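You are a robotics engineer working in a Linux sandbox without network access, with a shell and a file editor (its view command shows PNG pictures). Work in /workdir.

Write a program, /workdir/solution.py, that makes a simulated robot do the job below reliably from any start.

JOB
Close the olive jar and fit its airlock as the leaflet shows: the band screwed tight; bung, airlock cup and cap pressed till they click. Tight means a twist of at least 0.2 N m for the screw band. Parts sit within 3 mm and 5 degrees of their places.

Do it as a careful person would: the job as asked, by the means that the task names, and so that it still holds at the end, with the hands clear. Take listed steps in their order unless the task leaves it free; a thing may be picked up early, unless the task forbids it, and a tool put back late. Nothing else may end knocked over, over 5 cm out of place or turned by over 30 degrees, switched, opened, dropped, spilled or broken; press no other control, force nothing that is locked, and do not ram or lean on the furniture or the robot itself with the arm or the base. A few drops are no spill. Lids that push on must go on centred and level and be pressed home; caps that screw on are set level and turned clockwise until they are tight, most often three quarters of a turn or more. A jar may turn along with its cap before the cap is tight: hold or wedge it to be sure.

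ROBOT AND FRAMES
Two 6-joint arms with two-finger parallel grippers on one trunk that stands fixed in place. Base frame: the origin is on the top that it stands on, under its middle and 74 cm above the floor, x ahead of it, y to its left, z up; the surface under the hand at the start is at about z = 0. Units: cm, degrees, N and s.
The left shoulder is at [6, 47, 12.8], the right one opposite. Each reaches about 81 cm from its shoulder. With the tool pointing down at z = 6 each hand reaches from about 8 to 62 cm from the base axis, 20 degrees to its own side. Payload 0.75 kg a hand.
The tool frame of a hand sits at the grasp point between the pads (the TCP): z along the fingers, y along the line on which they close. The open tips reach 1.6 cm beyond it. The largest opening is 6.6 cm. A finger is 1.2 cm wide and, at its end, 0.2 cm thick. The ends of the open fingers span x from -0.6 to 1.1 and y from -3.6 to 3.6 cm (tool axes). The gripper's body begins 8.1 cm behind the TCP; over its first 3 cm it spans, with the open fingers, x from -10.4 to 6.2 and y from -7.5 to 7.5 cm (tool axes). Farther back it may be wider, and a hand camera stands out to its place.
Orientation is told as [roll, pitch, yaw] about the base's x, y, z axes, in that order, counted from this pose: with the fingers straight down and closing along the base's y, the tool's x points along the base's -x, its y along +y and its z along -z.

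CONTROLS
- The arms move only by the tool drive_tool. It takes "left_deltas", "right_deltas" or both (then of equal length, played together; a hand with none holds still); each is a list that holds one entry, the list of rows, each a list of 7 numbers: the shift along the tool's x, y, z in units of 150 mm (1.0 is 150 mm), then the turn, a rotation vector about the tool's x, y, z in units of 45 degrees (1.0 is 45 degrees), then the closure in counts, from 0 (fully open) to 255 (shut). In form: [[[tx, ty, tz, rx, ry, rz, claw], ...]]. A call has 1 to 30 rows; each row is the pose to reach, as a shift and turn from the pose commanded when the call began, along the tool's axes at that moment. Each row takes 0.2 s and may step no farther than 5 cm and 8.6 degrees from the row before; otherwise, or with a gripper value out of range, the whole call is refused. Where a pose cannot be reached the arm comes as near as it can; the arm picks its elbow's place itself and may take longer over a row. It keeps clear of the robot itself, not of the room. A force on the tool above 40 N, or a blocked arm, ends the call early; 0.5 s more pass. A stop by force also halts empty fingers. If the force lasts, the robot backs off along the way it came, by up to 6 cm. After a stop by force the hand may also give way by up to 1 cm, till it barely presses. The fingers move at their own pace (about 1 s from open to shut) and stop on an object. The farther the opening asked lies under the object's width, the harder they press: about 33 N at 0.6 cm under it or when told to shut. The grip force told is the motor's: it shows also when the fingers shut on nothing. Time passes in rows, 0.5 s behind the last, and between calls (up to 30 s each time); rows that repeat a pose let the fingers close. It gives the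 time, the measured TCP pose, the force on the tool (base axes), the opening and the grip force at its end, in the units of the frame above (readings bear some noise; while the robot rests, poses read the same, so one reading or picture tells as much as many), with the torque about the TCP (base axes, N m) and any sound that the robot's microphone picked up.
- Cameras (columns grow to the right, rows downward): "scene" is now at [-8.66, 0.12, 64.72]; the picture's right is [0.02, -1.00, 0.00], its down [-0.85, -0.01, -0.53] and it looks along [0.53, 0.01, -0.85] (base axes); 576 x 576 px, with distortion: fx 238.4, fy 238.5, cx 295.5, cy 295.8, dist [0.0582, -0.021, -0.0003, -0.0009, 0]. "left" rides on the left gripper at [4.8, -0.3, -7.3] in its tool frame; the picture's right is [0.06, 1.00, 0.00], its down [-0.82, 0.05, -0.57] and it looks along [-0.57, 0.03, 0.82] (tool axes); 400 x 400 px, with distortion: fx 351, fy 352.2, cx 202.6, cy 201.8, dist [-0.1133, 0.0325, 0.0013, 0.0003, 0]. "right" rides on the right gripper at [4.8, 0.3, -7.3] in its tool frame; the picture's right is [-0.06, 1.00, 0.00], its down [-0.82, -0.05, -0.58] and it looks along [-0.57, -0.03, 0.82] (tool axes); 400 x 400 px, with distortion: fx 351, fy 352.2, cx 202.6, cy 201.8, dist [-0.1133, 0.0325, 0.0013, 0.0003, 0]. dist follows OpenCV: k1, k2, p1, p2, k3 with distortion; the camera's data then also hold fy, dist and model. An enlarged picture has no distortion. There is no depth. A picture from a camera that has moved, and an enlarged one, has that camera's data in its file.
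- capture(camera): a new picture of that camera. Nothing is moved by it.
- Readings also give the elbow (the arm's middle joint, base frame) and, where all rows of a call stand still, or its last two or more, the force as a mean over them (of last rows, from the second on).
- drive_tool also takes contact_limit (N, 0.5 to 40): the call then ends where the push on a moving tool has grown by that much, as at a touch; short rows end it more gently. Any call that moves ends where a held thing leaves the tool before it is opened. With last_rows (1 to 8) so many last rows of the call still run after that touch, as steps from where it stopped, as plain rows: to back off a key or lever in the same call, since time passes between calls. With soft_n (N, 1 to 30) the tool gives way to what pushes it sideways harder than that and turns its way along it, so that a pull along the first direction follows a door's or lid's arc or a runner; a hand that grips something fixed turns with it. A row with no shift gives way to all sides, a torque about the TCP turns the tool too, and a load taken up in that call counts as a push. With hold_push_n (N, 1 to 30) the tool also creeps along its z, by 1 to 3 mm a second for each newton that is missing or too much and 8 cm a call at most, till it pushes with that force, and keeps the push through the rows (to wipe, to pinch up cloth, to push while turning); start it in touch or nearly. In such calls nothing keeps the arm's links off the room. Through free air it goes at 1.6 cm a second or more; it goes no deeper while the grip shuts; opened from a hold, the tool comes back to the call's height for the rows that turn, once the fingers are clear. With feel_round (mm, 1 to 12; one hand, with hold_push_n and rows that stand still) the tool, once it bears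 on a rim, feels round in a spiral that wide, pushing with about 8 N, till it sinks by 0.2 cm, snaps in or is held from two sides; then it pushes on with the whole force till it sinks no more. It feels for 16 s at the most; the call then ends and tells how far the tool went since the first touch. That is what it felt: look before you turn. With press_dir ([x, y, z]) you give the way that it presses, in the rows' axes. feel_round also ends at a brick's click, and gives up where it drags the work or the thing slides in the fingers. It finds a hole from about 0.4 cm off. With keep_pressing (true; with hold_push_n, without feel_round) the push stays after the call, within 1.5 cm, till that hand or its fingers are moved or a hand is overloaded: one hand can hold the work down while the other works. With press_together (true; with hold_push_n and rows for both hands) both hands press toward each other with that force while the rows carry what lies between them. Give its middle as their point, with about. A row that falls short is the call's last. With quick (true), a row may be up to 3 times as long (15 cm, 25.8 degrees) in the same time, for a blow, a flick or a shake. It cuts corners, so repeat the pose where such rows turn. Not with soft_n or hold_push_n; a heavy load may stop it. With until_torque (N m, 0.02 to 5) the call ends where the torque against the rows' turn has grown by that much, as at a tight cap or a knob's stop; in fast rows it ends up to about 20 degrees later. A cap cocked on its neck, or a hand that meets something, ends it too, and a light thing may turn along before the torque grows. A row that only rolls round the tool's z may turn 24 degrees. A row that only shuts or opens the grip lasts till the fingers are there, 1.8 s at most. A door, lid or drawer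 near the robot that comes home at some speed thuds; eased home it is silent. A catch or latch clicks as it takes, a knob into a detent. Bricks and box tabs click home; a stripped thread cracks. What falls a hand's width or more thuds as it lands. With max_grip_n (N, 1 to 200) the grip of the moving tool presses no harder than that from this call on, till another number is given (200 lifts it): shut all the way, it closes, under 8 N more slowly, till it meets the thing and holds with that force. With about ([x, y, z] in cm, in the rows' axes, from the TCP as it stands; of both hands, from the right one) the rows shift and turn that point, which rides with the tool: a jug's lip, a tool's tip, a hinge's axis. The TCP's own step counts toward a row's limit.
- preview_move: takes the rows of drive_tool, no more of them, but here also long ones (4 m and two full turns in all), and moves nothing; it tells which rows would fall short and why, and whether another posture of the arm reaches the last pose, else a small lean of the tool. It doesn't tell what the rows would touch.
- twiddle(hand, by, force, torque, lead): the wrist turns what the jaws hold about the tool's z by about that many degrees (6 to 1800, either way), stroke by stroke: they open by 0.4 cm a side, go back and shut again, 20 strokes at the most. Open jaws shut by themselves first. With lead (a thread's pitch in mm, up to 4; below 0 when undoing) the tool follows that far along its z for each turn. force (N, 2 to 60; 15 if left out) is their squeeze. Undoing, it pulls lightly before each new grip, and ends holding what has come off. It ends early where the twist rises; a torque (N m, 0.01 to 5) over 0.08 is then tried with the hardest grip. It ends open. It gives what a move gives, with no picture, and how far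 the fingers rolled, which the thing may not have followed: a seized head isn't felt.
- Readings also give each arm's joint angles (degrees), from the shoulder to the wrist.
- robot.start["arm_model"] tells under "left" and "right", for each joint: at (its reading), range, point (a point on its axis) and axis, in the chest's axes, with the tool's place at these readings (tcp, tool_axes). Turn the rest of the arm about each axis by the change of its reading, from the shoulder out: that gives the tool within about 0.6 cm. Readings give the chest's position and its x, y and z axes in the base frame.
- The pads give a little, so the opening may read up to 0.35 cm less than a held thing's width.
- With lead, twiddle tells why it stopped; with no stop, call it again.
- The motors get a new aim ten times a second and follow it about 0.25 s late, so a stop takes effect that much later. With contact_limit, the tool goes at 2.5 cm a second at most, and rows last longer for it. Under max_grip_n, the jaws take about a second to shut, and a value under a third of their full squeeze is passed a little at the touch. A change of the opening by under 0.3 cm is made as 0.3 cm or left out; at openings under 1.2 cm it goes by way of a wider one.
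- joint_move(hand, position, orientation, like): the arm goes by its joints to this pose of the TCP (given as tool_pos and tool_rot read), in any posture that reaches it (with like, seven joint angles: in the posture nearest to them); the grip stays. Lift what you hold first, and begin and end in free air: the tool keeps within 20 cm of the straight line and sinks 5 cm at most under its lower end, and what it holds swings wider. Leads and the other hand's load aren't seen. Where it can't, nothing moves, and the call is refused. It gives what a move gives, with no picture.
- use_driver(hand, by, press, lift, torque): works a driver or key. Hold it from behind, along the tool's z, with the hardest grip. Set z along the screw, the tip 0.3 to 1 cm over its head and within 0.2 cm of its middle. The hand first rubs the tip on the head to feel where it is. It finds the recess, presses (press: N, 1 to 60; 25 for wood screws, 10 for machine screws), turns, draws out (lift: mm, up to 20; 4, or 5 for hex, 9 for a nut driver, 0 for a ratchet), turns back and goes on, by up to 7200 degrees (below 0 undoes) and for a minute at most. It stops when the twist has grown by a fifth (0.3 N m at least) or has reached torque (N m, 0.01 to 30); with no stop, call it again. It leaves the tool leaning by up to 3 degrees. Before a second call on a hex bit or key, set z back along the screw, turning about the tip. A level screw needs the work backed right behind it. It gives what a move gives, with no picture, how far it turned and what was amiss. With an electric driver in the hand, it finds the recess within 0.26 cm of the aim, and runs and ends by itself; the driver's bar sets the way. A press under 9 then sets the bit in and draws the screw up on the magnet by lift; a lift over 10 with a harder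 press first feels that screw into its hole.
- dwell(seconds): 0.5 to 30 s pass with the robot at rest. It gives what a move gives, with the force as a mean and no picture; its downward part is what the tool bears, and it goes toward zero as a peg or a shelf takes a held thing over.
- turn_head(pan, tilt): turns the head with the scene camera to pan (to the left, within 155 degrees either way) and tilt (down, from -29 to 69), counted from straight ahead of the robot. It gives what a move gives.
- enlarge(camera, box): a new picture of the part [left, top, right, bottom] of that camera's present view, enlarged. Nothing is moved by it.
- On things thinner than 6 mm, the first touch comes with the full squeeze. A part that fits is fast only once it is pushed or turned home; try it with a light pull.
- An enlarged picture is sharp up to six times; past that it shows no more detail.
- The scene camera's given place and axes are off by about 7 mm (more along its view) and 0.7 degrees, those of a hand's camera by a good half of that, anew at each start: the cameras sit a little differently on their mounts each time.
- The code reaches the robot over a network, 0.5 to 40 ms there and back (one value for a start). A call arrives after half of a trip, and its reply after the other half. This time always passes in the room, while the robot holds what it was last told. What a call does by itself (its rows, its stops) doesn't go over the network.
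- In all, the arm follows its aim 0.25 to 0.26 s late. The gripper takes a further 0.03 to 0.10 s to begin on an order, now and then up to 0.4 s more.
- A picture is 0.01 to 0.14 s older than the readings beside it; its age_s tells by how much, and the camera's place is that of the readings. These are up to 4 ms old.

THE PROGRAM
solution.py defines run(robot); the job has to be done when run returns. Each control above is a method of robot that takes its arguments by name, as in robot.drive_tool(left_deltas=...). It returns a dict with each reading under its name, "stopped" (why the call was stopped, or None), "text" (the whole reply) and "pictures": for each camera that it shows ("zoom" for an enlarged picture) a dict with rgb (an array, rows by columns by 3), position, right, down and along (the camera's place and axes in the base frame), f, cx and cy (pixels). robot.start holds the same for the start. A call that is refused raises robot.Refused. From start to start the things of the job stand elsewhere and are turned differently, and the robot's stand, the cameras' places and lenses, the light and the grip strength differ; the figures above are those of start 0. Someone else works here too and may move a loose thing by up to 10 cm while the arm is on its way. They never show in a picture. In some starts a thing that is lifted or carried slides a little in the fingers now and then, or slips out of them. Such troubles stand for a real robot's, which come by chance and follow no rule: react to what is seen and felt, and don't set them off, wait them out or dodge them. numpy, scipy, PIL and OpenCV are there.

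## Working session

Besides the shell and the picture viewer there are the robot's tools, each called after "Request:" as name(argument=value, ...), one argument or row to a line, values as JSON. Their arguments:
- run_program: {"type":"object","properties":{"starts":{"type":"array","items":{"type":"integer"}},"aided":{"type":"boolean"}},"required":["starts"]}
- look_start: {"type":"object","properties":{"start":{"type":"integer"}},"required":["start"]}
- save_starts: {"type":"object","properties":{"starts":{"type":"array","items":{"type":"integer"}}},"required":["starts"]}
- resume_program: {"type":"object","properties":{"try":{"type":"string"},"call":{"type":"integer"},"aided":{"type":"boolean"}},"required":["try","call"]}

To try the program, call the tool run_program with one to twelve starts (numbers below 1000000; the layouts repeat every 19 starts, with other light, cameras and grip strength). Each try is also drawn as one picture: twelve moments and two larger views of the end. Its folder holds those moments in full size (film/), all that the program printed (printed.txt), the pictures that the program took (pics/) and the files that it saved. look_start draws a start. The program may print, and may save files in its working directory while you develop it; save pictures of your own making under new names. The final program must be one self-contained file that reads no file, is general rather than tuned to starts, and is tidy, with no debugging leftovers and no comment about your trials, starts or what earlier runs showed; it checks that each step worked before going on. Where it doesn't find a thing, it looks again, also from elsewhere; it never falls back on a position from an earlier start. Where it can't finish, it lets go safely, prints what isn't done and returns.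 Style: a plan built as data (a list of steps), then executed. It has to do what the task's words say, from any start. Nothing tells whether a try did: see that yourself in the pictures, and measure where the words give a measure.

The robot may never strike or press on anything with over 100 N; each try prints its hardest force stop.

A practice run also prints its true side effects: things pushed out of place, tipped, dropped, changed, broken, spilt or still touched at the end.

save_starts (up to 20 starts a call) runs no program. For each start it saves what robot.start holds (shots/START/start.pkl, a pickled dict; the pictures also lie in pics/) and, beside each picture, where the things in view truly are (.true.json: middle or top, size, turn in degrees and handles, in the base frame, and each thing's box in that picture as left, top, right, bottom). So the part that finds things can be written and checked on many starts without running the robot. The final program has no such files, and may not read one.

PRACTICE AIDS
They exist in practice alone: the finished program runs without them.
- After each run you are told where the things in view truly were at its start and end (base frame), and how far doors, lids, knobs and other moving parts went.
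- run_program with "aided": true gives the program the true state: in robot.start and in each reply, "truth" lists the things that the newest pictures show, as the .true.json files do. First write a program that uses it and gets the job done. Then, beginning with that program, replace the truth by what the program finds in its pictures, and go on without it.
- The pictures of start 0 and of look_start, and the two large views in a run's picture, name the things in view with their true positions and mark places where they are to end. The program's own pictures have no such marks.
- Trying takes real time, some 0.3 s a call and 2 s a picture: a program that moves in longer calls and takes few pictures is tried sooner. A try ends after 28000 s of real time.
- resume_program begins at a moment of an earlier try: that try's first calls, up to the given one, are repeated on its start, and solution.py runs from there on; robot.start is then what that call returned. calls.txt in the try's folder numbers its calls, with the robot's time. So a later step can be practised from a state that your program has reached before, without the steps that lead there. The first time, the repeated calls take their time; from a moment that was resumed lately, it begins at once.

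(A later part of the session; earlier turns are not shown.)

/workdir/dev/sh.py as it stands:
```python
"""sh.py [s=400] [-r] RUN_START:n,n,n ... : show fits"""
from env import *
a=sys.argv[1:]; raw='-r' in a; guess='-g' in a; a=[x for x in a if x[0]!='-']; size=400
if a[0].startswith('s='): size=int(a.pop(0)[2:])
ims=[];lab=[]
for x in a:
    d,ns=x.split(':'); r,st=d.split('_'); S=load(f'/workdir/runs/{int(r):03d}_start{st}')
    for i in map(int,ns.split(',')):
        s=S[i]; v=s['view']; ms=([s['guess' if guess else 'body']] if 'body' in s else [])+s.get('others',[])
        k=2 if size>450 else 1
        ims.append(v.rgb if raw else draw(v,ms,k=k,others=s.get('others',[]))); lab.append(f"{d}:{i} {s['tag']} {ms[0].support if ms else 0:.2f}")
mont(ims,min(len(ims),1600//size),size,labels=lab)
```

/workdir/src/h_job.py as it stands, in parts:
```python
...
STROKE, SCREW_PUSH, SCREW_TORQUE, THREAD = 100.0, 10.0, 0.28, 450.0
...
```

Request:
run_program(
  starts=[19,25,29,31,33,35,36,22,26,32,20,28],
  aided=true,
)

```text
start 19: the program ran to its end; ended at 1227 s after 585 calls; force stops 0; side effects: none; picture: runs/039_start19/film.png
truly, at the start (base frame, cm): olive jar middle [35.8, -1.9, 8.3], turned -153.0 degrees; stoneware weight middle [14.0, -5.2, 1.3], turned -83.0 degrees; rubber seal middle [15.7, 34.1, 0.4], turned 129.0 degrees; lid with a hole middle [28.9, 13.7, 1.1], turned -144.0 degrees; airlock float middle [21.8, 1.8, 1.7], turned -37.0 degrees; screw band middle [36.6, 23.0, 0.9], turned -67.0 degrees; rubber bung middle [25.8, -24.7, 1.3], turned -91.0 degrees; airlock cup middle [19.2, -13.6, 1.8], turned -100.0 degrees; airlock cap middle [26.1, -31.2, 0.6], turned 84.0 degrees; airlock holder middle [30.5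, -16.0, 1.1], turned -90.0 degrees; leaflet middle [55.2, 33.4, 13.3], turned -97.0 degrees
truly, at the end (base frame, cm): olive jar middle [35.9, -2.1, 8.3], turned -155.0 degrees; stoneware weight middle [35.9, -1.9, 14.4], turned -111.0 degrees; rubber seal middle [36.0, -2.2, 16.3], turned -116.0 degrees; lid with a hole middle [35.9, -2.1, 17.2], turned -153.0 degrees; screw band middle [35.9, -2.1, 16.2], turned 94.0 degrees; rubber bung middle [35.9, -2.1, 18.4], turned -99.0 degrees; airlock cup middle [35.9, -2.1, 21.4], turned -123.0 degrees; airlock cap middle [35.9, -2.1, 24.6], turned -41.0 degrees; leaflet middle [55.2, 33.4, 13.3], turned -97.0 degrees; airlock holder middle [30.5, -16.0, 1.1], turned -90.0 degrees
put seal: the left hand has lost what it held
put seal: the seal is not in the left hand
put seal: the seal is not in the left hand
put seal: the seal is not where it was expected
put seal: the left hand has lost what it held
put seal: the seal does not lie in its place
screw band: the right arm does not reach its goal
done

start 25: the program ran to its end; ended at 937 s after 474 calls; force stops 0; side effects: none; picture: runs/039_start25/film.png
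truly, at the start (base frame, cm): olive jar middle [23.5, 3.2, 8.3], turned -113.0 degrees; stoneware weight middle [42.1, 39.9, 1.3], turned -113.0 degrees; rubber seal middle [11.3, 26.7, 0.4], turned -106.0 degrees; lid with a hole middle [32.7, 18.8, 1.1], turned 166.0 degrees; airlock float middle [41.6, -31.8, 1.7], turned -125.0 degrees; screw band middle [32.8, 35.4, 0.9], turned 73.0 degrees; rubber bung middle [11.9, 10.2, 1.3], turned -87.0 degrees; airlock cup middle [43.9, -12.2, 1.8], turned -148.0 degrees; airlock cap middle [38.1, -1.0, 0.6], turned -75.0 degrees; airlock holder middle [35.5, -11.0, 1.1], turned -90.0 degrees; leaflet middle [63.7, 22.3, 13.3], turned -81.0 degrees
truly, at the end (base frame, cm): olive jar middle [23.5, 3.3, 8.3], turned -112.0 degrees; stoneware weight middle [23.4, 3.3, 14.4], turned -143.0 degrees; lid with a hole middle [23.4, 3.3, 17.2], turned 150.0 degrees; screw band middle [23.5, 3.3, 16.2], turned -151.0 degrees; rubber bung middle [23.4, 3.3, 18.4], turned -95.0 degrees; airlock cup middle [23.4, 3.3, 21.4], turned -137.0 degrees; airlock cap middle [23.4, 3.3, 24.6], turned -127.0 degrees; airlock holder middle [35.5, -11.0, 1.1], turned -90.0 degrees
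put weight: the weight does not lie in its place
put weight: the fingers have missed the weight
done

start 29: the program ran to its end; ended at 811 s after 429 calls; force stops 0; side effects: none; picture: runs/039_start29/film.png
truly, at the start (base frame, cm): olive jar middle [19.6, -4.5, 8.3], turned -38.0 degrees; stoneware weight middle [31.6, 6.3, 1.3], turned 93.0 degrees; rubber seal middle [37.8, -15.8, 0.4], turned 16.0 degrees; lid with a hole middle [7.3, -17.9, 1.1], turned 111.0 degrees; airlock float middle [32.7, -35.2, 1.7], turned 37.0 degrees; screw band middle [20.3, 24.1, 0.9], turned -84.0 degrees; rubber bung middle [13.8, -28.1, 1.3], turned -131.0 degrees; airlock cup middle [1.9, -32.0, 1.8], turned -53.0 degrees; airlock cap middle [24.1, -30.6, 0.6], turned 20.0 degrees; airlock holder middle [25.5, -21.0, 1.1], turned -90.0 degrees; leaflet middle [53.0, 23.1, 13.3], turned -83.0 degrees
truly, at the end (base frame, cm): olive jar middle [19.5, -4.5, 8.3], turned -39.0 degrees; lid with a hole middle [19.4, -4.6, 17.2], turned 94.0 degrees; screw band middle [19.5, -4.5, 16.2], turned -74.0 degrees; rubber bung middle [19.4, -4.6, 18.4], turned -132.0 degrees; airlock cup middle [19.4, -4.6, 21.4], turned -98.0 degrees; airlock cap middle [19.4, -4.6, 24.6], turned 47.0 degrees; airlock holder middle [25.5, -21.0, 1.1], turned -90.0 degrees; leaflet middle [53.0, 23.1, 13.3], turned -83.0 degrees
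done

start 31: the program ran to its end; ended at 824 s after 451 calls; force stops 1, the hardest at 40 N; side effects: none; picture: runs/039_start31/film.png
truly, at the start (base frame, cm): olive jar middle [17.8, -7.1, 8.3], turned 103.0 degrees; stoneware weight middle [37.3, 16.2, 1.3], turned 114.0 degrees; rubber seal middle [19.3, 27.6, 0.4], turned -94.0 degrees; lid with a hole middle [24.3, 7.6, 1.1], turned 14.0 degrees; airlock float middle [24.6, -32.5, 1.7], turned -137.0 degrees; screw band middle [32.4, 28.3, 0.9], turned -179.0 degrees; rubber bung middle [29.8, 17.8, 1.3], turned 160.0 degrees; airlock cup middle [46.5, -13.2, 1.8], turned -154.0 degrees; airlock cap middle [43.2, -2.9, 0.6], turned 141.0 degrees; airlock holder middle [35.5, -11.0, 1.1], turned -90.0 degrees; leaflet middle [61.5, 22.4, 13.3], turned -84.0 degrees
truly, at the end (base frame, cm): olive jar middle [17.9, -7.4, 8.3], turned 100.0 degrees; lid with a hole middle [17.8, -7.3, 17.2], turned -12.0 degrees; screw band middle [17.9, -7.4, 16.2], turned 151.0 degrees; rubber bung middle [17.8, -7.3, 18.4], turned 126.0 degrees; airlock cup middle [17.8, -7.3, 21.4], turned -17.0 degrees; airlock cap middle [17.8, -7.3, 24.6], turned 159.0 degrees; airlock holder middle [35.5, -11.0, 1.1], turned -90.0 degrees
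click cup: the right arm stopped in row 12 (right hand): the force on the tool passed its limit at 40 N (the readings are from after the stop); the commanded pose is now the measured one
done

start 33: the program ran to its end; ended at 984 s after 504 calls; force stops 0; side effects: none; picture: runs/039_start33/film.png
truly, at the start (base frame, cm): olive jar middle [21.8, 5.1, 8.3], turned -43.0 degrees; stoneware weight middle [43.1, 28.3, 1.3], turned -103.0 degrees; rubber seal middle [4.0, 32.7, 0.4], turned 42.0 degrees; lid with a hole middle [8.6, 10.5, 1.1], turned 178.0 degrees; airlock float middle [27.6, -23.7, 1.7], turned 172.0 degrees; screw band middle [43.7, 12.1, 0.9], turned 83.0 degrees; rubber bung middle [35.5, 0.1, 1.3], turned -24.0 degrees; airlock cup middle [48.6, -7.0, 1.8], turned 79.0 degrees; airlock cap middle [14.0, -16.6, 0.6], turned 103.0 degrees; airlock holder middle [30.5, -11.0, 1.1], turned -90.0 degrees; leaflet middle [60.6, 23.8, 13.3], turned -87.0 degrees
truly, at the end (base frame, cm): olive jar middle [21.7, 5.2, 8.3], turned -43.0 degrees; stoneware weight middle [21.6, 5.2, 14.4], turned -82.0 degrees; lid with a hole middle [21.8, 5.1, 17.2], turned -177.0 degrees; screw band middle [21.7, 5.2, 16.2], turned -116.0 degrees; rubber bung middle [21.8, 5.1, 18.4], turned -46.0 degrees; airlock cup middle [21.8, 5.1, 21.4], turned -97.0 degrees; airlock cap middle [21.8, 5.1, 24.6], turned 118.0 degrees; leaflet middle [60.6, 23.8, 13.3], turned -87.0 degrees
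put bung: the bung is not where it was expected
done

start 35: the program ran to its end; ended at 856 s after 444 calls; force stops 0; side effects: none; picture: runs/039_start35/film.png
truly, at the start (base frame, cm): olive jar middle [25.4, 5.1, 8.3], turned -68.0 degrees; stoneware weight middle [9.1, -7.2, 1.3], turned 123.0 degrees; rubber seal middle [21.9, 27.1, 0.4], turned -94.0 degrees; lid with a hole middle [39.3, 4.2, 1.1], turned 176.0 degrees; airlock float middle [26.3, -7.4, 1.7], turned -73.0 degrees; screw band middle [32.9, 35.1, 0.9], turned -68.0 degrees; rubber bung middle [9.8, 4.2, 1.3], turned 146.0 degrees; airlock cup middle [18.8, -18.3, 1.8], turned 115.0 degrees; airlock cap middle [28.9, -39.8, 0.6], turned -92.0 degrees; airlock holder middle [30.5, -16.0, 1.1], turned -90.0 degrees; leaflet middle [58.8, 28.1, 13.3], turned -81.0 degrees
truly, at the end (base frame, cm): olive jar middle [25.4, 5.1, 8.3], turned -68.0 degrees; stoneware weight middle [25.3, 5.2, 14.4], turned -140.0 degrees; rubber seal middle [25.4, 5.2, 16.3], turned -107.0 degrees; lid with a hole middle [25.3, 5.1, 17.2], turned -123.0 degrees; screw band middle [25.4, 5.1, 16.2], turned 83.0 degrees; rubber bung middle [25.3, 5.1, 18.4], turned -170.0 degrees; airlock cup middle [25.3, 5.1, 21.4], turned -119.0 degrees; airlock cap middle [25.3, 5.1, 24.6], turned 106.0 degrees; leaflet middle [58.8, 28.1, 13.3], turned -81.0 degrees; airlock holder middle [30.5, -16.0, 1.1], turned -90.0 degrees
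done

start 36: the program ran to its end; ended at 768 s after 401 calls; force stops 0; side effects: none; picture: runs/039_start36/film.png
truly, at the start (base frame, cm): olive jar middle [20.8, 10.0, 8.3], turned -83.0 degrees; stoneware weight middle [0.7, 9.9, 1.3], turned -145.0 degrees; rubber seal middle [20.4, 34.2, 0.4], turned 13.0 degrees; lid with a hole middle [44.3, 16.4, 1.1], turned -162.0 degrees; airlock float middle [27.7, -16.1, 1.7], turned 170.0 degrees; screw band middle [34.2, 12.5, 0.9], turned 12.0 degrees; rubber bung middle [42.8, 4.8, 1.3], turned 128.0 degrees; airlock cup middle [14.9, -13.7, 1.8], turned -88.0 degrees; airlock cap middle [34.5, 2.6, 0.6], turned -92.0 degrees; leaflet middle [41.0, 52.0, 13.3], turned -104.0 degrees
truly, at the end (base frame, cm): olive jar middle [20.8, 10.1, 8.3], turned -82.0 degrees; stoneware weight middle [20.9, 10.1, 14.4], turned -171.0 degrees; rubber seal middle [20.8, 10.2, 16.3], turned -111.0 degrees; lid with a hole middle [20.8, 10.2, 17.2], turned 115.0 degrees; screw band middle [20.8, 10.1, 16.2], turned 142.0 degrees; rubber bung middle [20.8, 10.2, 18.4], turned 88.0 degrees; airlock cup middle [20.8, 10.2, 21.4], turned -105.0 degrees; airlock cap middle [20.8, 10.2, 24.6], turned 3.0 degrees; leaflet middle [41.0, 52.0, 13.3], turned -104.0 degrees
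put lid: the lid is not where it was expected
done

start 22: the program ran to its end; ended at 877 s after 453 calls; force stops 0; side effects: none; picture: runs/039_start22/film.png
truly, at the start (base frame, cm): olive jar middle [30.0, 2.2, 8.3], turned 95.0 degrees; stoneware weight middle [27.4, 18.5, 1.3], turned -40.0 degrees; rubber seal middle [18.6, 24.5, 0.4], turned 110.0 degrees; lid with a hole middle [10.9, 8.9, 1.1], turned 177.0 degrees; airlock float middle [17.8, 3.7, 1.7], turned -43.0 degrees; screw band middle [22.5, 35.8, 0.9], turned -10.0 degrees; rubber bung middle [23.0, -27.5, 1.3], turned 99.0 degrees; airlock cup middle [7.6, -15.1, 1.8], turned 94.0 degrees; airlock cap middle [23.4, -20.8, 0.6], turned -115.0 degrees; airlock holder middle [20.5, -11.0, 1.1], turned -90.0 degrees; leaflet middle [47.2, 36.8, 13.3], turned -103.0 degrees
truly, at the end (base frame, cm): olive jar middle [30.0, 2.3, 8.3], turned 95.0 degrees; stoneware weight middle [29.8, 2.3, 14.4], turned -64.0 degrees; lid with a hole middle [30.0, 2.2, 17.2], turned -165.0 degrees; screw band middle [30.0, 2.3, 16.2], turned -129.0 degrees; rubber bung middle [30.0, 2.2, 18.4], turned 117.0 degrees; airlock cup middle [30.0, 2.2, 21.4], turned 82.0 degrees; airlock cap middle [30.0, 2.3, 24.7], turned 143.0 degrees; leaflet middle [47.2, 36.8, 13.3], turned -103.0 degrees
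put cup: the cup is not where it was expected
put cup: the place of the cup is not to be seen
done

start 26: the program ran to its end; ended at 1098 s after 530 calls; force stops 0; side effects: none; picture: runs/039_start26/film.png
truly, at the start (base frame, cm): olive jar middle [40.8, 3.8, 8.3], turned -9.0 degrees; stoneware weight middle [11.8, 16.8, 1.3], turned -127.0 degrees; rubber seal middle [29.4, 24.8, 0.4], turned 34.0 degrees; lid with a hole middle [33.9, 16.0, 1.1], turned 100.0 degrees; airlock float middle [39.1, -27.2, 1.7], turned 174.0 degrees; screw band middle [43.1, 31.6, 0.9], turned -55.0 degrees; rubber bung middle [25.8, -26.7, 1.3], turned 147.0 degrees; airlock cup middle [13.2, -20.2, 1.8], turned 118.0 degrees; airlock cap middle [14.7, -2.7, 0.6], turned -83.0 degrees; airlock holder middle [35.5, -11.0, 1.1], turned -90.0 degrees; leaflet middle [62.9, 25.3, 13.3], turned -98.0 degrees
truly, at the end (base frame, cm): olive jar middle [40.8, 3.8, 8.3], turned -9.0 degrees; stoneware weight middle [41.0, 3.8, 14.4], turned -100.0 degrees; rubber seal middle [40.7, 3.9, 16.3], turned 28.0 degrees; lid with a hole middle [40.6, 3.8, 17.2], turned 57.0 degrees; screw band middle [40.8, 3.8, 16.2], turned -18.0 degrees; rubber bung middle [40.6, 3.8, 18.4], turned -24.0 degrees; airlock cup middle [40.6, 3.8, 21.4], turned -114.0 degrees; airlock cap middle [40.6, 3.8, 24.6], turned -40.0 degrees
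put lid: the lid does not lie in its place
screw band: the left arm does not reach its goal
done

start 32: the program ran to its end; ended at 1095 s after 538 calls; force stops 0; side effects: none; picture: runs/039_start32/film.png
truly, at the start (base frame, cm): olive jar middle [41.7, 5.1, 8.3], turned 17.0 degrees; stoneware weight middle [19.9, -7.4, 1.3], turned 83.0 degrees; rubber seal middle [41.8, 19.4, 0.4], turned -33.0 degrees; lid with a hole middle [26.1, 1.3, 1.1], turned 16.0 degrees; airlock float middle [35.9, -22.2, 1.7], turned -161.0 degrees; screw band middle [31.1, 40.0, 0.9], turned -33.0 degrees; rubber bung middle [54.0, -20.7, 1.3], turned -98.0 degrees; airlock cup middle [26.4, 15.6, 1.8], turned 99.0 degrees; airlock cap middle [16.1, -23.5, 0.6], turned -17.0 degrees; airlock holder middle [35.5, -11.0, 1.1], turned -90.0 degrees; leaflet middle [61.6, 30.4, 13.3], turned -92.0 degrees
truly, at the end (base frame, cm): olive jar middle [41.3, 4.9, 8.3], turned 16.0 degrees; stoneware weight middle [41.4, 4.9, 14.4], turned 108.0 degrees; lid with a hole middle [41.3, 4.9, 17.2], turned -1.0 degrees; screw band middle [41.3, 4.9, 16.2], turned -56.0 degrees; rubber bung middle [41.3, 4.9, 18.4], turned -161.0 degrees; airlock cup middle [41.3, 4.9, 21.4], turned 114.0 degrees; airlock cap middle [41.3, 4.9, 24.6], turned 27.0 degrees; leaflet middle [61.6, 30.4, 13.3], turned -92.0 degrees
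put band: the band does not lie in its place
put band: the band is nowhere to be seen
screw band: the left arm does not reach its goal
done

start 20: the program ran to its end; ended at 923 s after 465 calls; force stops 0; side effects: none; picture: runs/039_start20/film.png
truly, at the start (base frame, cm): olive jar middle [28.0, 5.3, 8.3], turned -153.0 degrees; stoneware weight middle [41.1, 17.2, 1.3], turned -14.0 degrees; rubber seal middle [14.6, 14.7, 0.4], turned 10.0 degrees; lid with a hole middle [20.1, 35.6, 1.1], turned -76.0 degrees; airlock float middle [31.3, -20.0, 1.7], turned 24.0 degrees; screw band middle [35.9, 27.4, 0.9], turned -48.0 degrees; rubber bung middle [16.6, -4.5, 1.3], turned 22.0 degrees; airlock cup middle [42.1, -32.5, 1.8], turned -156.0 degrees; airlock cap middle [40.7, 1.5, 0.6], turned 9.0 degrees; airlock holder middle [35.5, -11.0, 1.1], turned -90.0 degrees; leaflet middle [56.6, 26.9, 13.3], turned -90.0 degrees
truly, at the end (base frame, cm): olive jar middle [27.2, 5.8, 8.3], turned -163.0 degrees; stoneware weight middle [27.1, 5.9, 14.4], turned -105.0 degrees; lid with a hole middle [27.3, 5.9, 17.2], turned 125.0 degrees; screw band middle [27.2, 5.8, 16.2], turned 87.0 degrees; rubber bung middle [27.3, 5.9, 18.4], turned 0.0 degrees; airlock cup middle [27.3, 5.9, 21.4], turned -109.0 degrees; airlock cap middle [27.3, 5.9, 24.6], turned -36.0 degrees; leaflet middle [56.6, 26.9, 13.3], turned -90.0 degrees
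put weight: the weight is not where it was expected
put weight: the jar is not where it was expected
done

start 28: the program ran to its end; ended at 818 s after 436 calls; force stops 0; side effects: none; picture: runs/039_start28/film.png
truly, at the start (base frame, cm): olive jar middle [30.5, 10.1, 8.3], turned 68.0 degrees; stoneware weight middle [7.1, 28.4, 1.3], turned -146.0 degrees; rubber seal middle [37.9, 44.1, 0.4], turned 174.0 degrees; lid with a hole middle [36.5, 34.4, 1.1], turned -101.0 degrees; airlock float middle [41.1, 2.3, 1.7], turned 166.0 degrees; screw band middle [21.3, 31.8, 0.9], turned -154.0 degrees; rubber bung middle [37.6, 21.2, 1.3], turned -176.0 degrees; airlock cup middle [19.3, -6.1, 1.8], turned 166.0 degrees; airlock cap middle [30.0, -27.1, 0.6], turned -9.0 degrees; airlock holder middle [30.5, -6.0, 1.1], turned -90.0 degrees; leaflet middle [59.9, 38.6, 13.3], turned -97.0 degrees
truly, at the end (base frame, cm): olive jar middle [30.0, 10.6, 8.3], turned 59.0 degrees; stoneware weight middle [29.9, 10.7, 14.4], turned -121.0 degrees; rubber seal middle [30.0, 10.6, 16.3], turned 117.0 degrees; lid with a hole middle [29.9, 10.7, 17.2], turned -155.0 degrees; screw band middle [30.0, 10.6, 16.2], turned 14.0 degrees; rubber bung middle [29.9, 10.7, 18.4], turned -168.0 degrees; airlock cup middle [29.9, 10.7, 21.4], turned -122.0 degrees; airlock cap middle [29.9, 10.7, 24.6], turned 52.0 degrees; leaflet middle [59.9, 38.6, 13.3], turned -97.0 degrees
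put band: the band is not where it was expected
done
```

```bash
cd /workdir/runs && cat > ../dev/fin.sh <<'EOF'
#!/bin/bash
# last true state of each part, clicks and screw strokes
for d in /workdir/runs/$1_*; do echo "== $(basename $d) snaps $(grep -c 'snap' $d/log.txt) strokes $(grep -c STROKE $d/log.txt) thuds $(grep -c thud $d/log.txt) crack $(grep -c crack $d/log.txt)"
grep TRUE $d/log.txt | sed 's/.*TRUE //' | tr ';' '\n' | sed 's/^ *//' | awk '{l[$1]=$0} END{for(k in l) if(k!="JAR") printf "%s | ", l[k]; print ""}' | tr -s ' '; done
EOF
chmod +x ../dev/fin.sh; ../dev/fin.sh 039
```

```text
== 039_start19 snaps 3 strokes 9 thuds 1 crack 0
bung [ 0. 0. 18.4] tilt 0 | cap [ 0. 0. 24.7] tilt 0 | weight [ 0. 0.2 14.4] tilt 0 | lid [ 0. 0. 17.2] tilt 0 | cup [ 0. 0. 21.4] tilt 0 | band [ 0. 0. 16.2] tilt 0 yaw 94.0 | seal [ 0.1 -0.1 16.3] tilt 0 | float [ 0.1 0. 22.1] tilt 0 | 
== 039_start20 snaps 3 strokes 7 thuds 0 crack 0
bung [ 0.1 0.1 18.4] tilt 0 | cap [ 0.1 0.1 24.7] tilt 0 | weight [-0.1 0.2 14.4] tilt 0 | lid [ 0.1 0.1 17.2] tilt 0 | cup [ 0.1 0.1 21.4] tilt 0 | band [ 0. 0. 16.2] tilt 0 yaw 87.0 | seal [ 0. 0.1 16.3] tilt 0 | float [ 0.1 0. 22.1] tilt 0 | 
== 039_start22 snaps 3 strokes 7 thuds 0 crack 0
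bung [ 0. 0. 18.4] tilt 0 | cap [ 0. 0.1 24.7] tilt 0 | weight [-0.2 0.1 14.4] tilt 0 | lid [ 0. -0.1 17.2] tilt 0 | cup [ 0. 0. 21.4] tilt 0 | band [ 0. 0. 16.2] tilt 0 yaw -129.0 | seal [-0.1 0.1 16.3] tilt 0 | float [ 0.1 -0.2 22.1] tilt 0 | 
== 039_start25 snaps 3 strokes 7 thuds 0 crack 0
bung [-0.1 0. 18.4] tilt 0 | cap [-0.1 0. 24.7] tilt 0 | weight [-0.1 0. 14.4] tilt 0 | lid [-0.1 0. 17.2] tilt 0 | cup [-0.1 0. 21.4] tilt 0 | band [ 0. 0. 16.2] tilt 0 yaw -151.0 | seal [ 0. 0. 16.3] tilt 0 | float [ 0. -0.2 22.1] tilt 0 | 
== 039_start26 snaps 3 strokes 10 thuds 0 crack 0
bung [-0.2 0. 18.4] tilt 0 | cap [-0.2 0. 24.7] tilt 0 | weight [ 0.2 0. 14.4] tilt 0 | lid [-0.1 0. 17.2] tilt 0 | cup [-0.2 0. 21.4] tilt 0 | band [ 0. 0. 16.2] tilt 0 yaw -18.0 | seal [-0.1 0.1 16.3] tilt 0 | float [-0.1 0. 22.1] tilt 0 | 
== 039_start28 snaps 3 strokes 7 thuds 0 crack 0
bung [-0.1 0.1 18.4] tilt 0 | cap [-0.1 0.1 24.7] tilt 0 | weight [-0.1 0.1 14.4] tilt 0 | lid [-0.1 0.1 17.2] tilt 0 | cup [-0.1 0.1 21.4] tilt 0 | band [ 0. 0. 16.2] tilt 0 yaw 14.0 | seal [ 0. 0. 16.3] tilt 0 | float [-0.1 0.1 22.1] tilt 0 | 
== 039_start29 snaps 3 strokes 7 thuds 0 crack 0
bung [-0.1 -0.1 18.4] tilt 0 | cap [-0.1 -0.1 24.7] tilt 0 | weight [-0.1 -0.1 14.4] tilt 0 | lid [-0.1 -0.1 17.2] tilt 0 | cup [-0.1 -0.1 21.4] tilt 0 | band [ 0. 0. 16.2] tilt 0 yaw -74.0 | seal [-0.1 -0.1 16.3] tilt 0 | float [-0.2 0. 22.1] tilt 0 | 
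== 039_start31 snaps 3 strokes 7 thuds 0 crack 0
bung [-0.1 0.1 18.4] tilt 0 | cap [-0.1 0.1 24.7] tilt 0 | weight [-0.1 -0.1 14.4] tilt 0 | lid [-0.1 0.1 17.2] tilt 0 | cup [-0.1 0.1 21.4] tilt 0 | band [ 0. 0. 16.2] tilt 0 yaw 151.0 | seal [ 0. 0.1 16.3] tilt 0 | float [ 0. 0.2 22.1] tilt 0 | 
== 039_start32 snaps 3 strokes 8 thuds 0 crack 0
bung [ 0. 0. 18.4] tilt 0 | cap [ 0. 0. 24.7] tilt 0 | weight [ 0.1 0. 14.4] tilt 0 | lid [ 0. 0. 17.2] tilt 0 | cup [ 0. 0. 21.4] tilt 0 | band [ 0. 0. 16.2] tilt 0 yaw -56.0 | seal [-0.1 0.1 16.3] tilt 0 | float [ 0.2 -0.1 22.1] tilt 0 | 
== 039_start33 snaps 3 strokes 7 thuds 0 crack 0
bung [ 0.1 -0.1 18.4] tilt 0 | cap [ 0.1 -0.1 24.7] tilt 0 | weight [-0.1 0. 14.4] tilt 0 | lid [ 0.1 -0.1 17.2] tilt 0 | cup [ 0.1 -0.1 21.4] tilt 0 | band [ 0. 0. 16.2] tilt 0 yaw -116.0 | seal [ 0. 0. 16.3] tilt 0 | float [ 0.1 -0.2 22.1] tilt 0 | 
== 039_start35 snaps 3 strokes 7 thuds 0 crack 0
bung [-0.1 0.1 18.4] tilt 0 | cap [-0.1 0. 24.7] tilt 0 | weight [-0.1 0.1 14.4] tilt 0 | lid [-0.1 0.1 17.2] tilt 0 | cup [-0.1 0.1 21.4] tilt 0 | band [ 0. 0. 16.2] tilt 0 yaw 83.0 | seal [ 0. 0.1 16.3] tilt 0 | float [ 0. -0.1 22.1] tilt 0 | 
== 039_start36 snaps 3 strokes 7 thuds 0 crack 0
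bung [ 0. 0.1 18.4] tilt 0 | cap [ 0. 0.1 24.7] tilt 0 | weight [ 0.1 0. 14.4] tilt 0 | lid [ 0. 0.1 17.2] tilt 0 | cup [ 0. 0.1 21.4] tilt 0 | band [ 0. 0. 16.2] tilt 0 yaw 142.0 | seal [ 0. 0.1 16.3] tilt 0 | float [ 0. 0.1 22.1] tilt 0 | 
```

```bash
cd /workdir/runs && grep -n -E "TROUBLE|STOP|TEXT|SURVEY|GAUGE|TRUE|take|set_down|way_to" 039_start19/log.txt | cut -c1-260 | sed -n 1,75p
```

```text
2:[3 6]    TRUE JAR [35.8, -1.9, 8.3, -153.0, 0]
3:[6 6] SURVEY jar[35.1  -1.28]s0:0.79 float[21.65  2.31]s0:0.98 lid[28.65 14.  ]s0:0.98 bung[ 25.62 -23.5 ]s0:0.98 band[36.22 23.22]s0:0.95 cap[ 25.91 -29.86]s0:0.94 seal[15.63 34.05]s0:0.94 weight[14.05 -4.55]s0:0.91 cup[ 17.34 -12.26]s90:0.72 fix 142
7:[8 6] take right weight
13:[20 50]    TRUE weight [ 0.8 -2.6 26.2] tilt 6
17:[23 55]    TRUE weight [-0.1  0.  19.5] tilt 1
20:[27 62]    TRUE weight [ 0.  -0.1 18.7] tilt 0
24:[29 66]    TRUE weight [-0.1  0.  14.5] tilt 1
27:[29 66] GAUGE weight held [0.03 0.07 0.  ] slant 0.8 sup 0.82 w 1.66
30:[34 72]    TRUE weight [-0.1  0.  14.4] tilt 0
33:[34 72] GAUGE weight free [-0.03  0.09  0.  ] slant 0.3 sup 0.95 w 2.23
35:[34 72] take left seal
41:[47 101] STOP stopped in row 18 (left hand): the held thing left the tool; the commanded pose is now the measured one
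42:[47 101] TEXT heard: thud
43:[47 101] TROUBLE the left hand has lost what it held
45:[55 107] SURVEY jar[35.04 -1.28]s0:0.82 lid[28.65 14.  ]s0:0.98 bung[ 25.62 -23.5 ]s0:0.98 float[21.67  2.31]s0:0.97 cap[ 25.91 -29.86]s0:0.95 band[36.2  23.23]s0:0.95 seal[31.43 30.29]s180:0.89 cup[ 17.35 -12.24]s90:0.81 fix 142
47:[55 107] way_to_relay seal
48:[55 107] take left seal
60:[65 147] TROUBLE the seal is not in the left hand
62:[67 152] set_down left seal
63:[72 164] STOP stopped in row 9 (left hand): the force on the tool changed by as much as was asked; the commanded pose now lies on the row's line, as far along as the tool got
64:[79 171] SURVEY jar[35.06 -1.29]s0:0.79 bung[ 25.62 -23.5 ]s0:0.98 lid[28.65 14.  ]s0:0.97 float[21.66  2.31]s0:0.97 band[36.22 23.22]s0:0.96 cap[ 25.92 -29.86]s0:0.95 seal[31.11 30.58]s180:0.89 cup[ 17.35 -12.25]s90:0.79 fix 142
66:[79 171] way_to_relay seal
67:[79 171] take left seal
79:[89 219] TROUBLE the seal is not in the left hand
81:[91 224] set_down left seal
82:[96 238] STOP stopped in row 10 (left hand): the force on the tool changed by as much as was asked; the commanded pose now lies on the row's line, as far along as the tool got
83:[103 244] SURVEY jar[35.43 -1.21]s0:0.81 bung[ 25.62 -23.5 ]s0:0.98 lid[28.63 14.  ]s0:0.97 float[21.67  2.31]s0:0.96 band[36.22 23.22]s0:0.95 cap[ 25.91 -29.86]s0:0.95 seal[30.86 30.91]s180:0.87 cup[ 17.33 -12.27]s90:0.71 fix 142
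85:[103 244] way_to_relay seal
86:[103 244] take left seal
99:[115 290] TROUBLE the seal is not where it was expected
101:[117 295] set_down left seal
102:[122 308] STOP stopped in row 10 (left hand): the force on the tool changed by as much as was asked; the commanded pose now lies on the row's line, as far along as the tool got
103:[129 315] SURVEY jar[35.44 -1.19]s0:0.80 bung[ 25.62 -23.51]s0:0.98 lid[28.63 14.  ]s0:0.97 float[21.66  2.31]s0:0.97 band[36.22 23.22]s0:0.95 cap[ 25.91 -29.86]s0:0.94 seal[30.75 31.15]s180:0.87 cup[ 17.35 -12.25]s90:0.81 fix 142
105:[129 315] way_to_relay seal
106:[129 315] take left seal
111:[139 352] set_down left seal
112:[143 363] STOP stopped in row 8 (left hand): the held thing left the tool; the commanded pose is now the measured one
113:[143 363] TROUBLE the left hand has lost what it held
115:[151 370] SURVEY jar[35.07 -1.27]s0:0.81 bung[ 25.62 -23.5 ]s0:0.98 lid[28.65 14.  ]s0:0.97 float[21.67  2.31]s0:0.97 seal[15.15 26.88]s0:0.96 band[36.22 23.22]s0:0.96 cap[ 25.92 -29.87]s0:0.96 cup[ 17.34 -12.26]s90:0.72 fix 142
117:[151 370] take left seal
123:[163 410]    TRUE seal [-7.1  0.8 25.4] tilt 3
127:[166 416]    TRUE seal [-0.3  0.7 18.6] tilt 2
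130:[172 427]    TRUE seal [ 0.   0.6 17.4] tilt 7
133:[176 434]    TRUE seal [ 0.   0.5 17.3] tilt 5
137:[178 437]    TRUE seal [ 0.   0.5 17. ] tilt 4
140:[178 437] GAUGE seal held [0.04 0.01 0.84] slant 5.7 sup 0.97 w 0.65
143:[183 443]    TRUE seal [ 0.   0.3 16.8] tilt 14
149:[183 443] GAUGE seal free [0.04 0.11 0.64] slant 20.8 sup 0.99 w 1.44
150:[183 443] TROUBLE the seal does not lie in its place
152:[191 452] SURVEY jar[35.22 -1.27]s0:0.79 lid[28.65 14.  ]s0:0.98 bung[ 25.62 -23.5 ]s0:0.98 float[21.67  2.31]s0:0.97 cap[ 25.91 -29.86]s0:0.96 band[36.2  23.23]s0:0.95 cup[ 17.34 -12.25]s90:0.79 fix 142
161:[196 479] GAUGE seal free [-0.04  0.1   0.62] slant 14.3 sup 0.99 w 2.23
162:[196 479] take right seal
166:[206 494]    TRUE seal [ 0.   0.5 21.6] tilt 13
169:[208 498]    TRUE seal [ 4.6 -3.4 24.2] tilt 6
173:[211 503]    TRUE seal [ 0.1  0.  18.4] tilt 1
176:[213 506]    TRUE seal [-0.1 -0.1 17.5] tilt 1
179:[217 513]    TRUE seal [ 0.1  0.1 16.9] tilt 1
182:[224 527]    TRUE seal [ 0.   0.  17.4] tilt 1
186:[226 529]    TRUE seal [ 0.   0.  16.7] tilt 1
189:[226 529] GAUGE seal held [0.07 0.09 0.38] slant 1.1 sup 1.00 w 0.68
192:[231 535]    TRUE weight [-0.1  0.  14.4] tilt 0
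195:[231 535] GAUGE seal free [0.1  0.11 0.25] slant 1.0 sup 0.97 w 1.48
202:[242 552]    TRUE seal [ 0.   0.  16.4] tilt 1
205:[242 552] GAUGE seal free [ 0.07  0.06 -0.  ] slant 1.1 sup 0.96 w 4.18
207:[242 552] take left lid
212:[253 573]    TRUE lid [-4.6  1.8 25.3] tilt 4
216:[256 578]    TRUE lid [-0.1  0.3 19.4] tilt 1
226:[259 586]    TRUE lid [ 0.   0.1 18.4] tilt 1
230:[261 588]    TRUE lid [-0.1  0.  17.2] tilt 1
240:[261 588] GAUGE lid held [-0.04  0.05 -0.13] slant 6.8 sup 0.85 w 2.45
243:[266 596]    TRUE seal [ 0.   0.  16.3] tilt 1; lid [ 0.  -0.1 17.2] tilt 1
246:[266 596] GAUGE lid free [ 0.   -0.13 -0.15] slant 0.6 sup 0.92 w 3.46
248:[266 596] take left band
254:[278 615]    TRUE band [-2.8  4.2 23.1] tilt 4 yaw -75.0
258:[281 620]    TRUE band [ 0.1 -0.1 19.4] tilt 1 yaw -76.0
```

```bash
cd /workdir/runs && sed -n 45,116p 039_start19/log.txt | cut -c1-200
```

```text
[55 107] SURVEY jar[35.04 -1.28]s0:0.82 lid[28.65 14.  ]s0:0.98 bung[ 25.62 -23.5 ]s0:0.98 float[21.67  2.31]s0:0.97 cap[ 25.91 -29.86]s0:0.95 band[36.2  23.23]s0:0.95 seal[31.43 30.29]s180:0.89 cup[ 
[55 107] put seal
[55 107] way_to_relay seal
[55 107] take left seal
[57 135]   fit#26 seal moved [-0.4   0.42 -0.73] turn [-1.02  2.01  0.  ] at [31.05 30.72  0.07] sup 0.75 fill 0.92 
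[59 135]   fit#28 seal moved [-0.09 -0.15 -0.74] turn [-1.03  2.05  0.  ] at [31.06 30.71  0.06] sup 0.78 fill 0.92 
[61 138]   fit#29 seal moved [-0.03 -0.03 -0.06] turn [-0.51  0.25  0.01] at [31.03 30.68 -0.  ] sup 0.98 fill 0.93 
[65 147]   fit#30 seal moved [ 0.52  0.22 -0.05] turn [-0.23 -0.62  0.03] at [31.21 30.87  3.86] sup 0.09 fill 0.07 
[65 147]   fit#31 seal moved [-0.4   1.27 -1.6 ] turn [-5.89 -5.08  0.44] at [30.27 31.95  2.3 ] sup 0.29 fill 0.53 
[65 147]   fit#32 seal moved [-0.03  1.45 -1.44] turn [ 3.07  8.56 -2.47] at [30.74 32.08  2.46] sup 0.36 fill 0.55 
[65 147]   fit#33 seal moved [-0.38  1.16 -1.09] turn [-4.78  1.65  0.09] at [30.32 31.83  2.83] sup 0.23 fill 0.48 
[65 147]   fit#34 seal moved [-0.15  1.5  -1.77] turn [-3.96  2.84 -0.21] at [30.58 32.2   2.11] sup 0.26 fill 0.55 
[65 147]   fit#35 seal moved [-0.24  0.29 -2.32] turn [-2.35  9.84  3.64] at [30.52 30.92  1.6 ] sup 0.38 fill 0.59 
[65 147]   fit#36 seal moved [-0.12  1.5  -1.92] turn [14.32 -1.85 -4.98] at [30.61 32.09  2.03] sup 0.47 fill 0.60 
[65 147]   fit#37 seal moved [-0.4  -0.1  -2.99] turn [-8.84  4.26  0.33] at [30.31 30.56  0.94] sup 0.48 fill 0.64 
[65 147] TROUBLE the seal is not in the left hand
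[65 147] start_afresh 1
[67 152] set_down left seal
[72 164] STOP stopped in row 9 (left hand): the force on the tool changed by as much as was asked; the commanded pose now lies on the row's line, as far along as the tool got
[79 171] SURVEY jar[35.06 -1.29]s0:0.79 bung[ 25.62 -23.5 ]s0:0.98 lid[28.65 14.  ]s0:0.97 float[21.66  2.31]s0:0.97 band[36.22 23.22]s0:0.96 cap[ 25.92 -29.86]s0:0.95 seal[31.11 30.58]s180:0.89 cup[ 
[79 171] put seal
[79 171] way_to_relay seal
[79 171] take left seal
[81 205]   fit#41 seal moved [-0.4   0.43 -0.76] turn [-0.98  2.08  0.  ] at [30.72 31.02  0.04] sup 0.79 fill 0.92 
[83 208]   fit#42 seal moved [-0.   -0.03 -0.03] turn [-0.52  0.27  0.01] at [30.73 31.    0.01] sup 0.98 fill 0.93 
[85 210]   fit#43 seal moved [-0.02  0.02 -0.01] turn [-0.06  0.04  0.  ] at [30.71 31.01  0.  ] sup 0.98 fill 0.93 
[89 219]   fit#44 seal moved [ 0.01 -0.12  0.05] turn [ 0.07 -0.39  0.  ] at [30.51 30.77  3.98] sup 0.05 fill 0.01 
[89 219]   fit#45 seal moved [-0.23  1.46 -1.19] turn [-2.13  3.7   0.05] at [30.3  32.37  2.74] sup 0.28 fill 0.50 
[89 219]   fit#46 seal moved [-0.13  1.69 -0.96] turn [ 1.66  4.84 -1.38] at [30.42 32.59  2.96] sup 0.31 fill 0.49 
[89 219]   fit#47 seal moved [-0.17  0.63 -1.87] turn [ 7.16 11.12  2.38] at [30.4  31.45  2.05] sup 0.40 fill 0.54 
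[89 219]   fit#48 seal moved [-0.21  1.63 -1.54] turn [ 1.52  6.01 -3.22] at [30.36 32.54  2.36] sup 0.41 fill 0.56 
[89 219]   fit#49 seal moved [-0.34  0.4  -2.33] turn [-1.49  2.77  0.9 ] at [30.17 31.25  1.6 ] sup 0.40 fill 0.55 
[89 219]   fit#50 seal moved [-0.14  1.44 -2.28] turn [16.81 -6.13 -2.85] at [30.37 32.28  1.67] sup 0.53 fill 0.60 
[89 219]   fit#51 seal moved [-0.41 -0.06 -3.2 ] turn [-7.48  3.98  0.51] at [30.09 30.81  0.75] sup 0.51 fill 0.66 
[89 219] TROUBLE the seal is not in the left hand
[89 219] start_afresh 1
[91 224] set_down left seal
[96 238] STOP stopped in row 10 (left hand): the force on the tool changed by as much as was asked; the commanded pose now lies on the row's line, as far along as the tool got
[103 244] SURVEY jar[35.43 -1.21]s0:0.81 bung[ 25.62 -23.5 ]s0:0.98 lid[28.63 14.  ]s0:0.97 float[21.67  2.31]s0:0.96 band[36.22 23.22]s0:0.95 cap[ 25.91 -29.86]s0:0.95 seal[30.86 30.91]s180:0.87 cup[
[103 244] put seal
[103 244] way_to_relay seal
[103 244] take left seal
[105 275]   fit#55 seal moved [-0.1   0.57 -0.73] turn [-0.47  1.8   0.  ] at [30.77 31.48  0.07] sup 0.83 fill 0.89 
[107 277]   fit#56 seal moved [-0.1  -0.02 -0.02] turn [-1.59  2.19  0.03] at [30.69 31.46  0.05] sup 0.72 fill 0.89 
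[109 279]   fit#57 seal moved [0.06 0.03 0.01] turn [ 0.97 -2.02  0.  ] at [30.74 31.49  0.06] sup 0.73 fill 0.89 
[111 282]   fit#58 seal moved [-0.02 -0.03 -0.01] turn [-1.08  1.87  0.  ] at [30.73 31.46  0.05] sup 0.73 fill 0.90 
[115 290]   fit#59 seal moved [ 0.08 -0.49  0.16] turn [ 0.42 -0.63 -0.02] at [30.41 30.84  4.1 ] sup 0.04 fill 0.02 
[115 290]   fit#60 seal moved [ 0.62  1.32 -0.96] turn [ 7.29  8.77 -1.01] at [31.01 32.6   2.97] sup 0.25 fill 0.40 
[115 290]   fit#61 seal moved [ 0.44  1.3  -1.98] turn [ 1.53  6.6  -1.79] at [30.83 32.63  1.95] sup 0.46 fill 0.51 
[115 290]   fit#62 seal moved [ 0.21  1.24 -1.  ] turn [-1.49  1.53  0.11] at [30.54 32.56  2.94] sup 0.28 fill 0.39 
[115 290]   fit#63 seal moved [ 0.53  1.3  -2.06] turn [12.32 -1.31 -4.94] at [30.9  32.57  1.9 ] sup 0.53 fill 0.51 
[115 290]   fit#64 seal moved [ 0.05  0.46 -2.06] turn [1.3  7.71 2.69] at [30.41 31.75  1.87] sup 0.31 fill 0.50 
[115 290]   fit#65 seal moved [ 0.44  1.34 -2.34] turn [ 15.15 -12.56  -2.01] at [30.75 32.63  1.67] sup 0.49 fill 0.51 
[115 290]   fit#66 seal moved [-0.16  0.37 -2.23] turn [-9.97  6.07 -1.02] at [30.17 31.72  1.72] sup 0.43 fill 0.50 
[115 290] TROUBLE the seal is not where it was expected
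[115 290] start_afresh 1
[117 295] set_down left seal
[122 308] STOP stopped in row 10 (left hand): the force on the tool changed by as much as was asked; the commanded pose now lies on the row's line, as far along as the tool got
[129 315] SURVEY jar[35.44 -1.19]s0:0.80 bung[ 25.62 -23.51]s0:0.98 lid[28.63 14.  ]s0:0.97 float[21.66  2.31]s0:0.97 band[36.22 23.22]s0:0.95 cap[ 25.91 -29.86]s0:0.94 seal[30.75 31.15]s180:0.87 cup[
[129 315] put seal
[129 315] way_to_relay seal
[129 315] take left seal
[131 338]   fit#70 seal moved [-0.08  0.55 -0.69] turn [-0.42  1.74  0.  ] at [30.68 31.7   0.11] sup 0.80 fill 0.90 
[133 341]   fit#71 seal moved [-0.08  0.   -0.09] turn [-0.67  0.35  0.02] at [30.6  31.71  0.02] sup 0.71 fill 0.90 
[135 343]   fit#72 seal moved [0.   0.01 0.05] turn [-1.17  1.72  0.01] at [30.61 31.72  0.07] sup 0.74 fill 0.91 
[139 352]   fit#73 seal moved [-0.15  0.41  0.19] turn [-1.84 -2.81  0.28] at [29.88 32.06  4.17] sup 0.82 fill 0.72 
[139 352] set_down left seal
[143 363] STOP stopped in row 8 (left hand): the held thing left the tool; the commanded pose is now the measured one
[143 363] TROUBLE the left hand has lost what it held
[143 363] start_afresh 1
[151 370] SURVEY jar[35.07 -1.27]s0:0.81 bung[ 25.62 -23.5 ]s0:0.98 lid[28.65 14.  ]s0:0.97 float[21.67  2.31]s0:0.97 seal[15.15 26.88]s0:0.96 band[36.22 23.22]s0:0.96 cap[ 25.92 -29.87]s0:0.96 cup[ 1
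[151 370] put seal
```

```bash
cd /workdir/dev && python3 sh.py s=400 39_19:26,29,30,43,44,58,72,73
```

```text
(no output)
```

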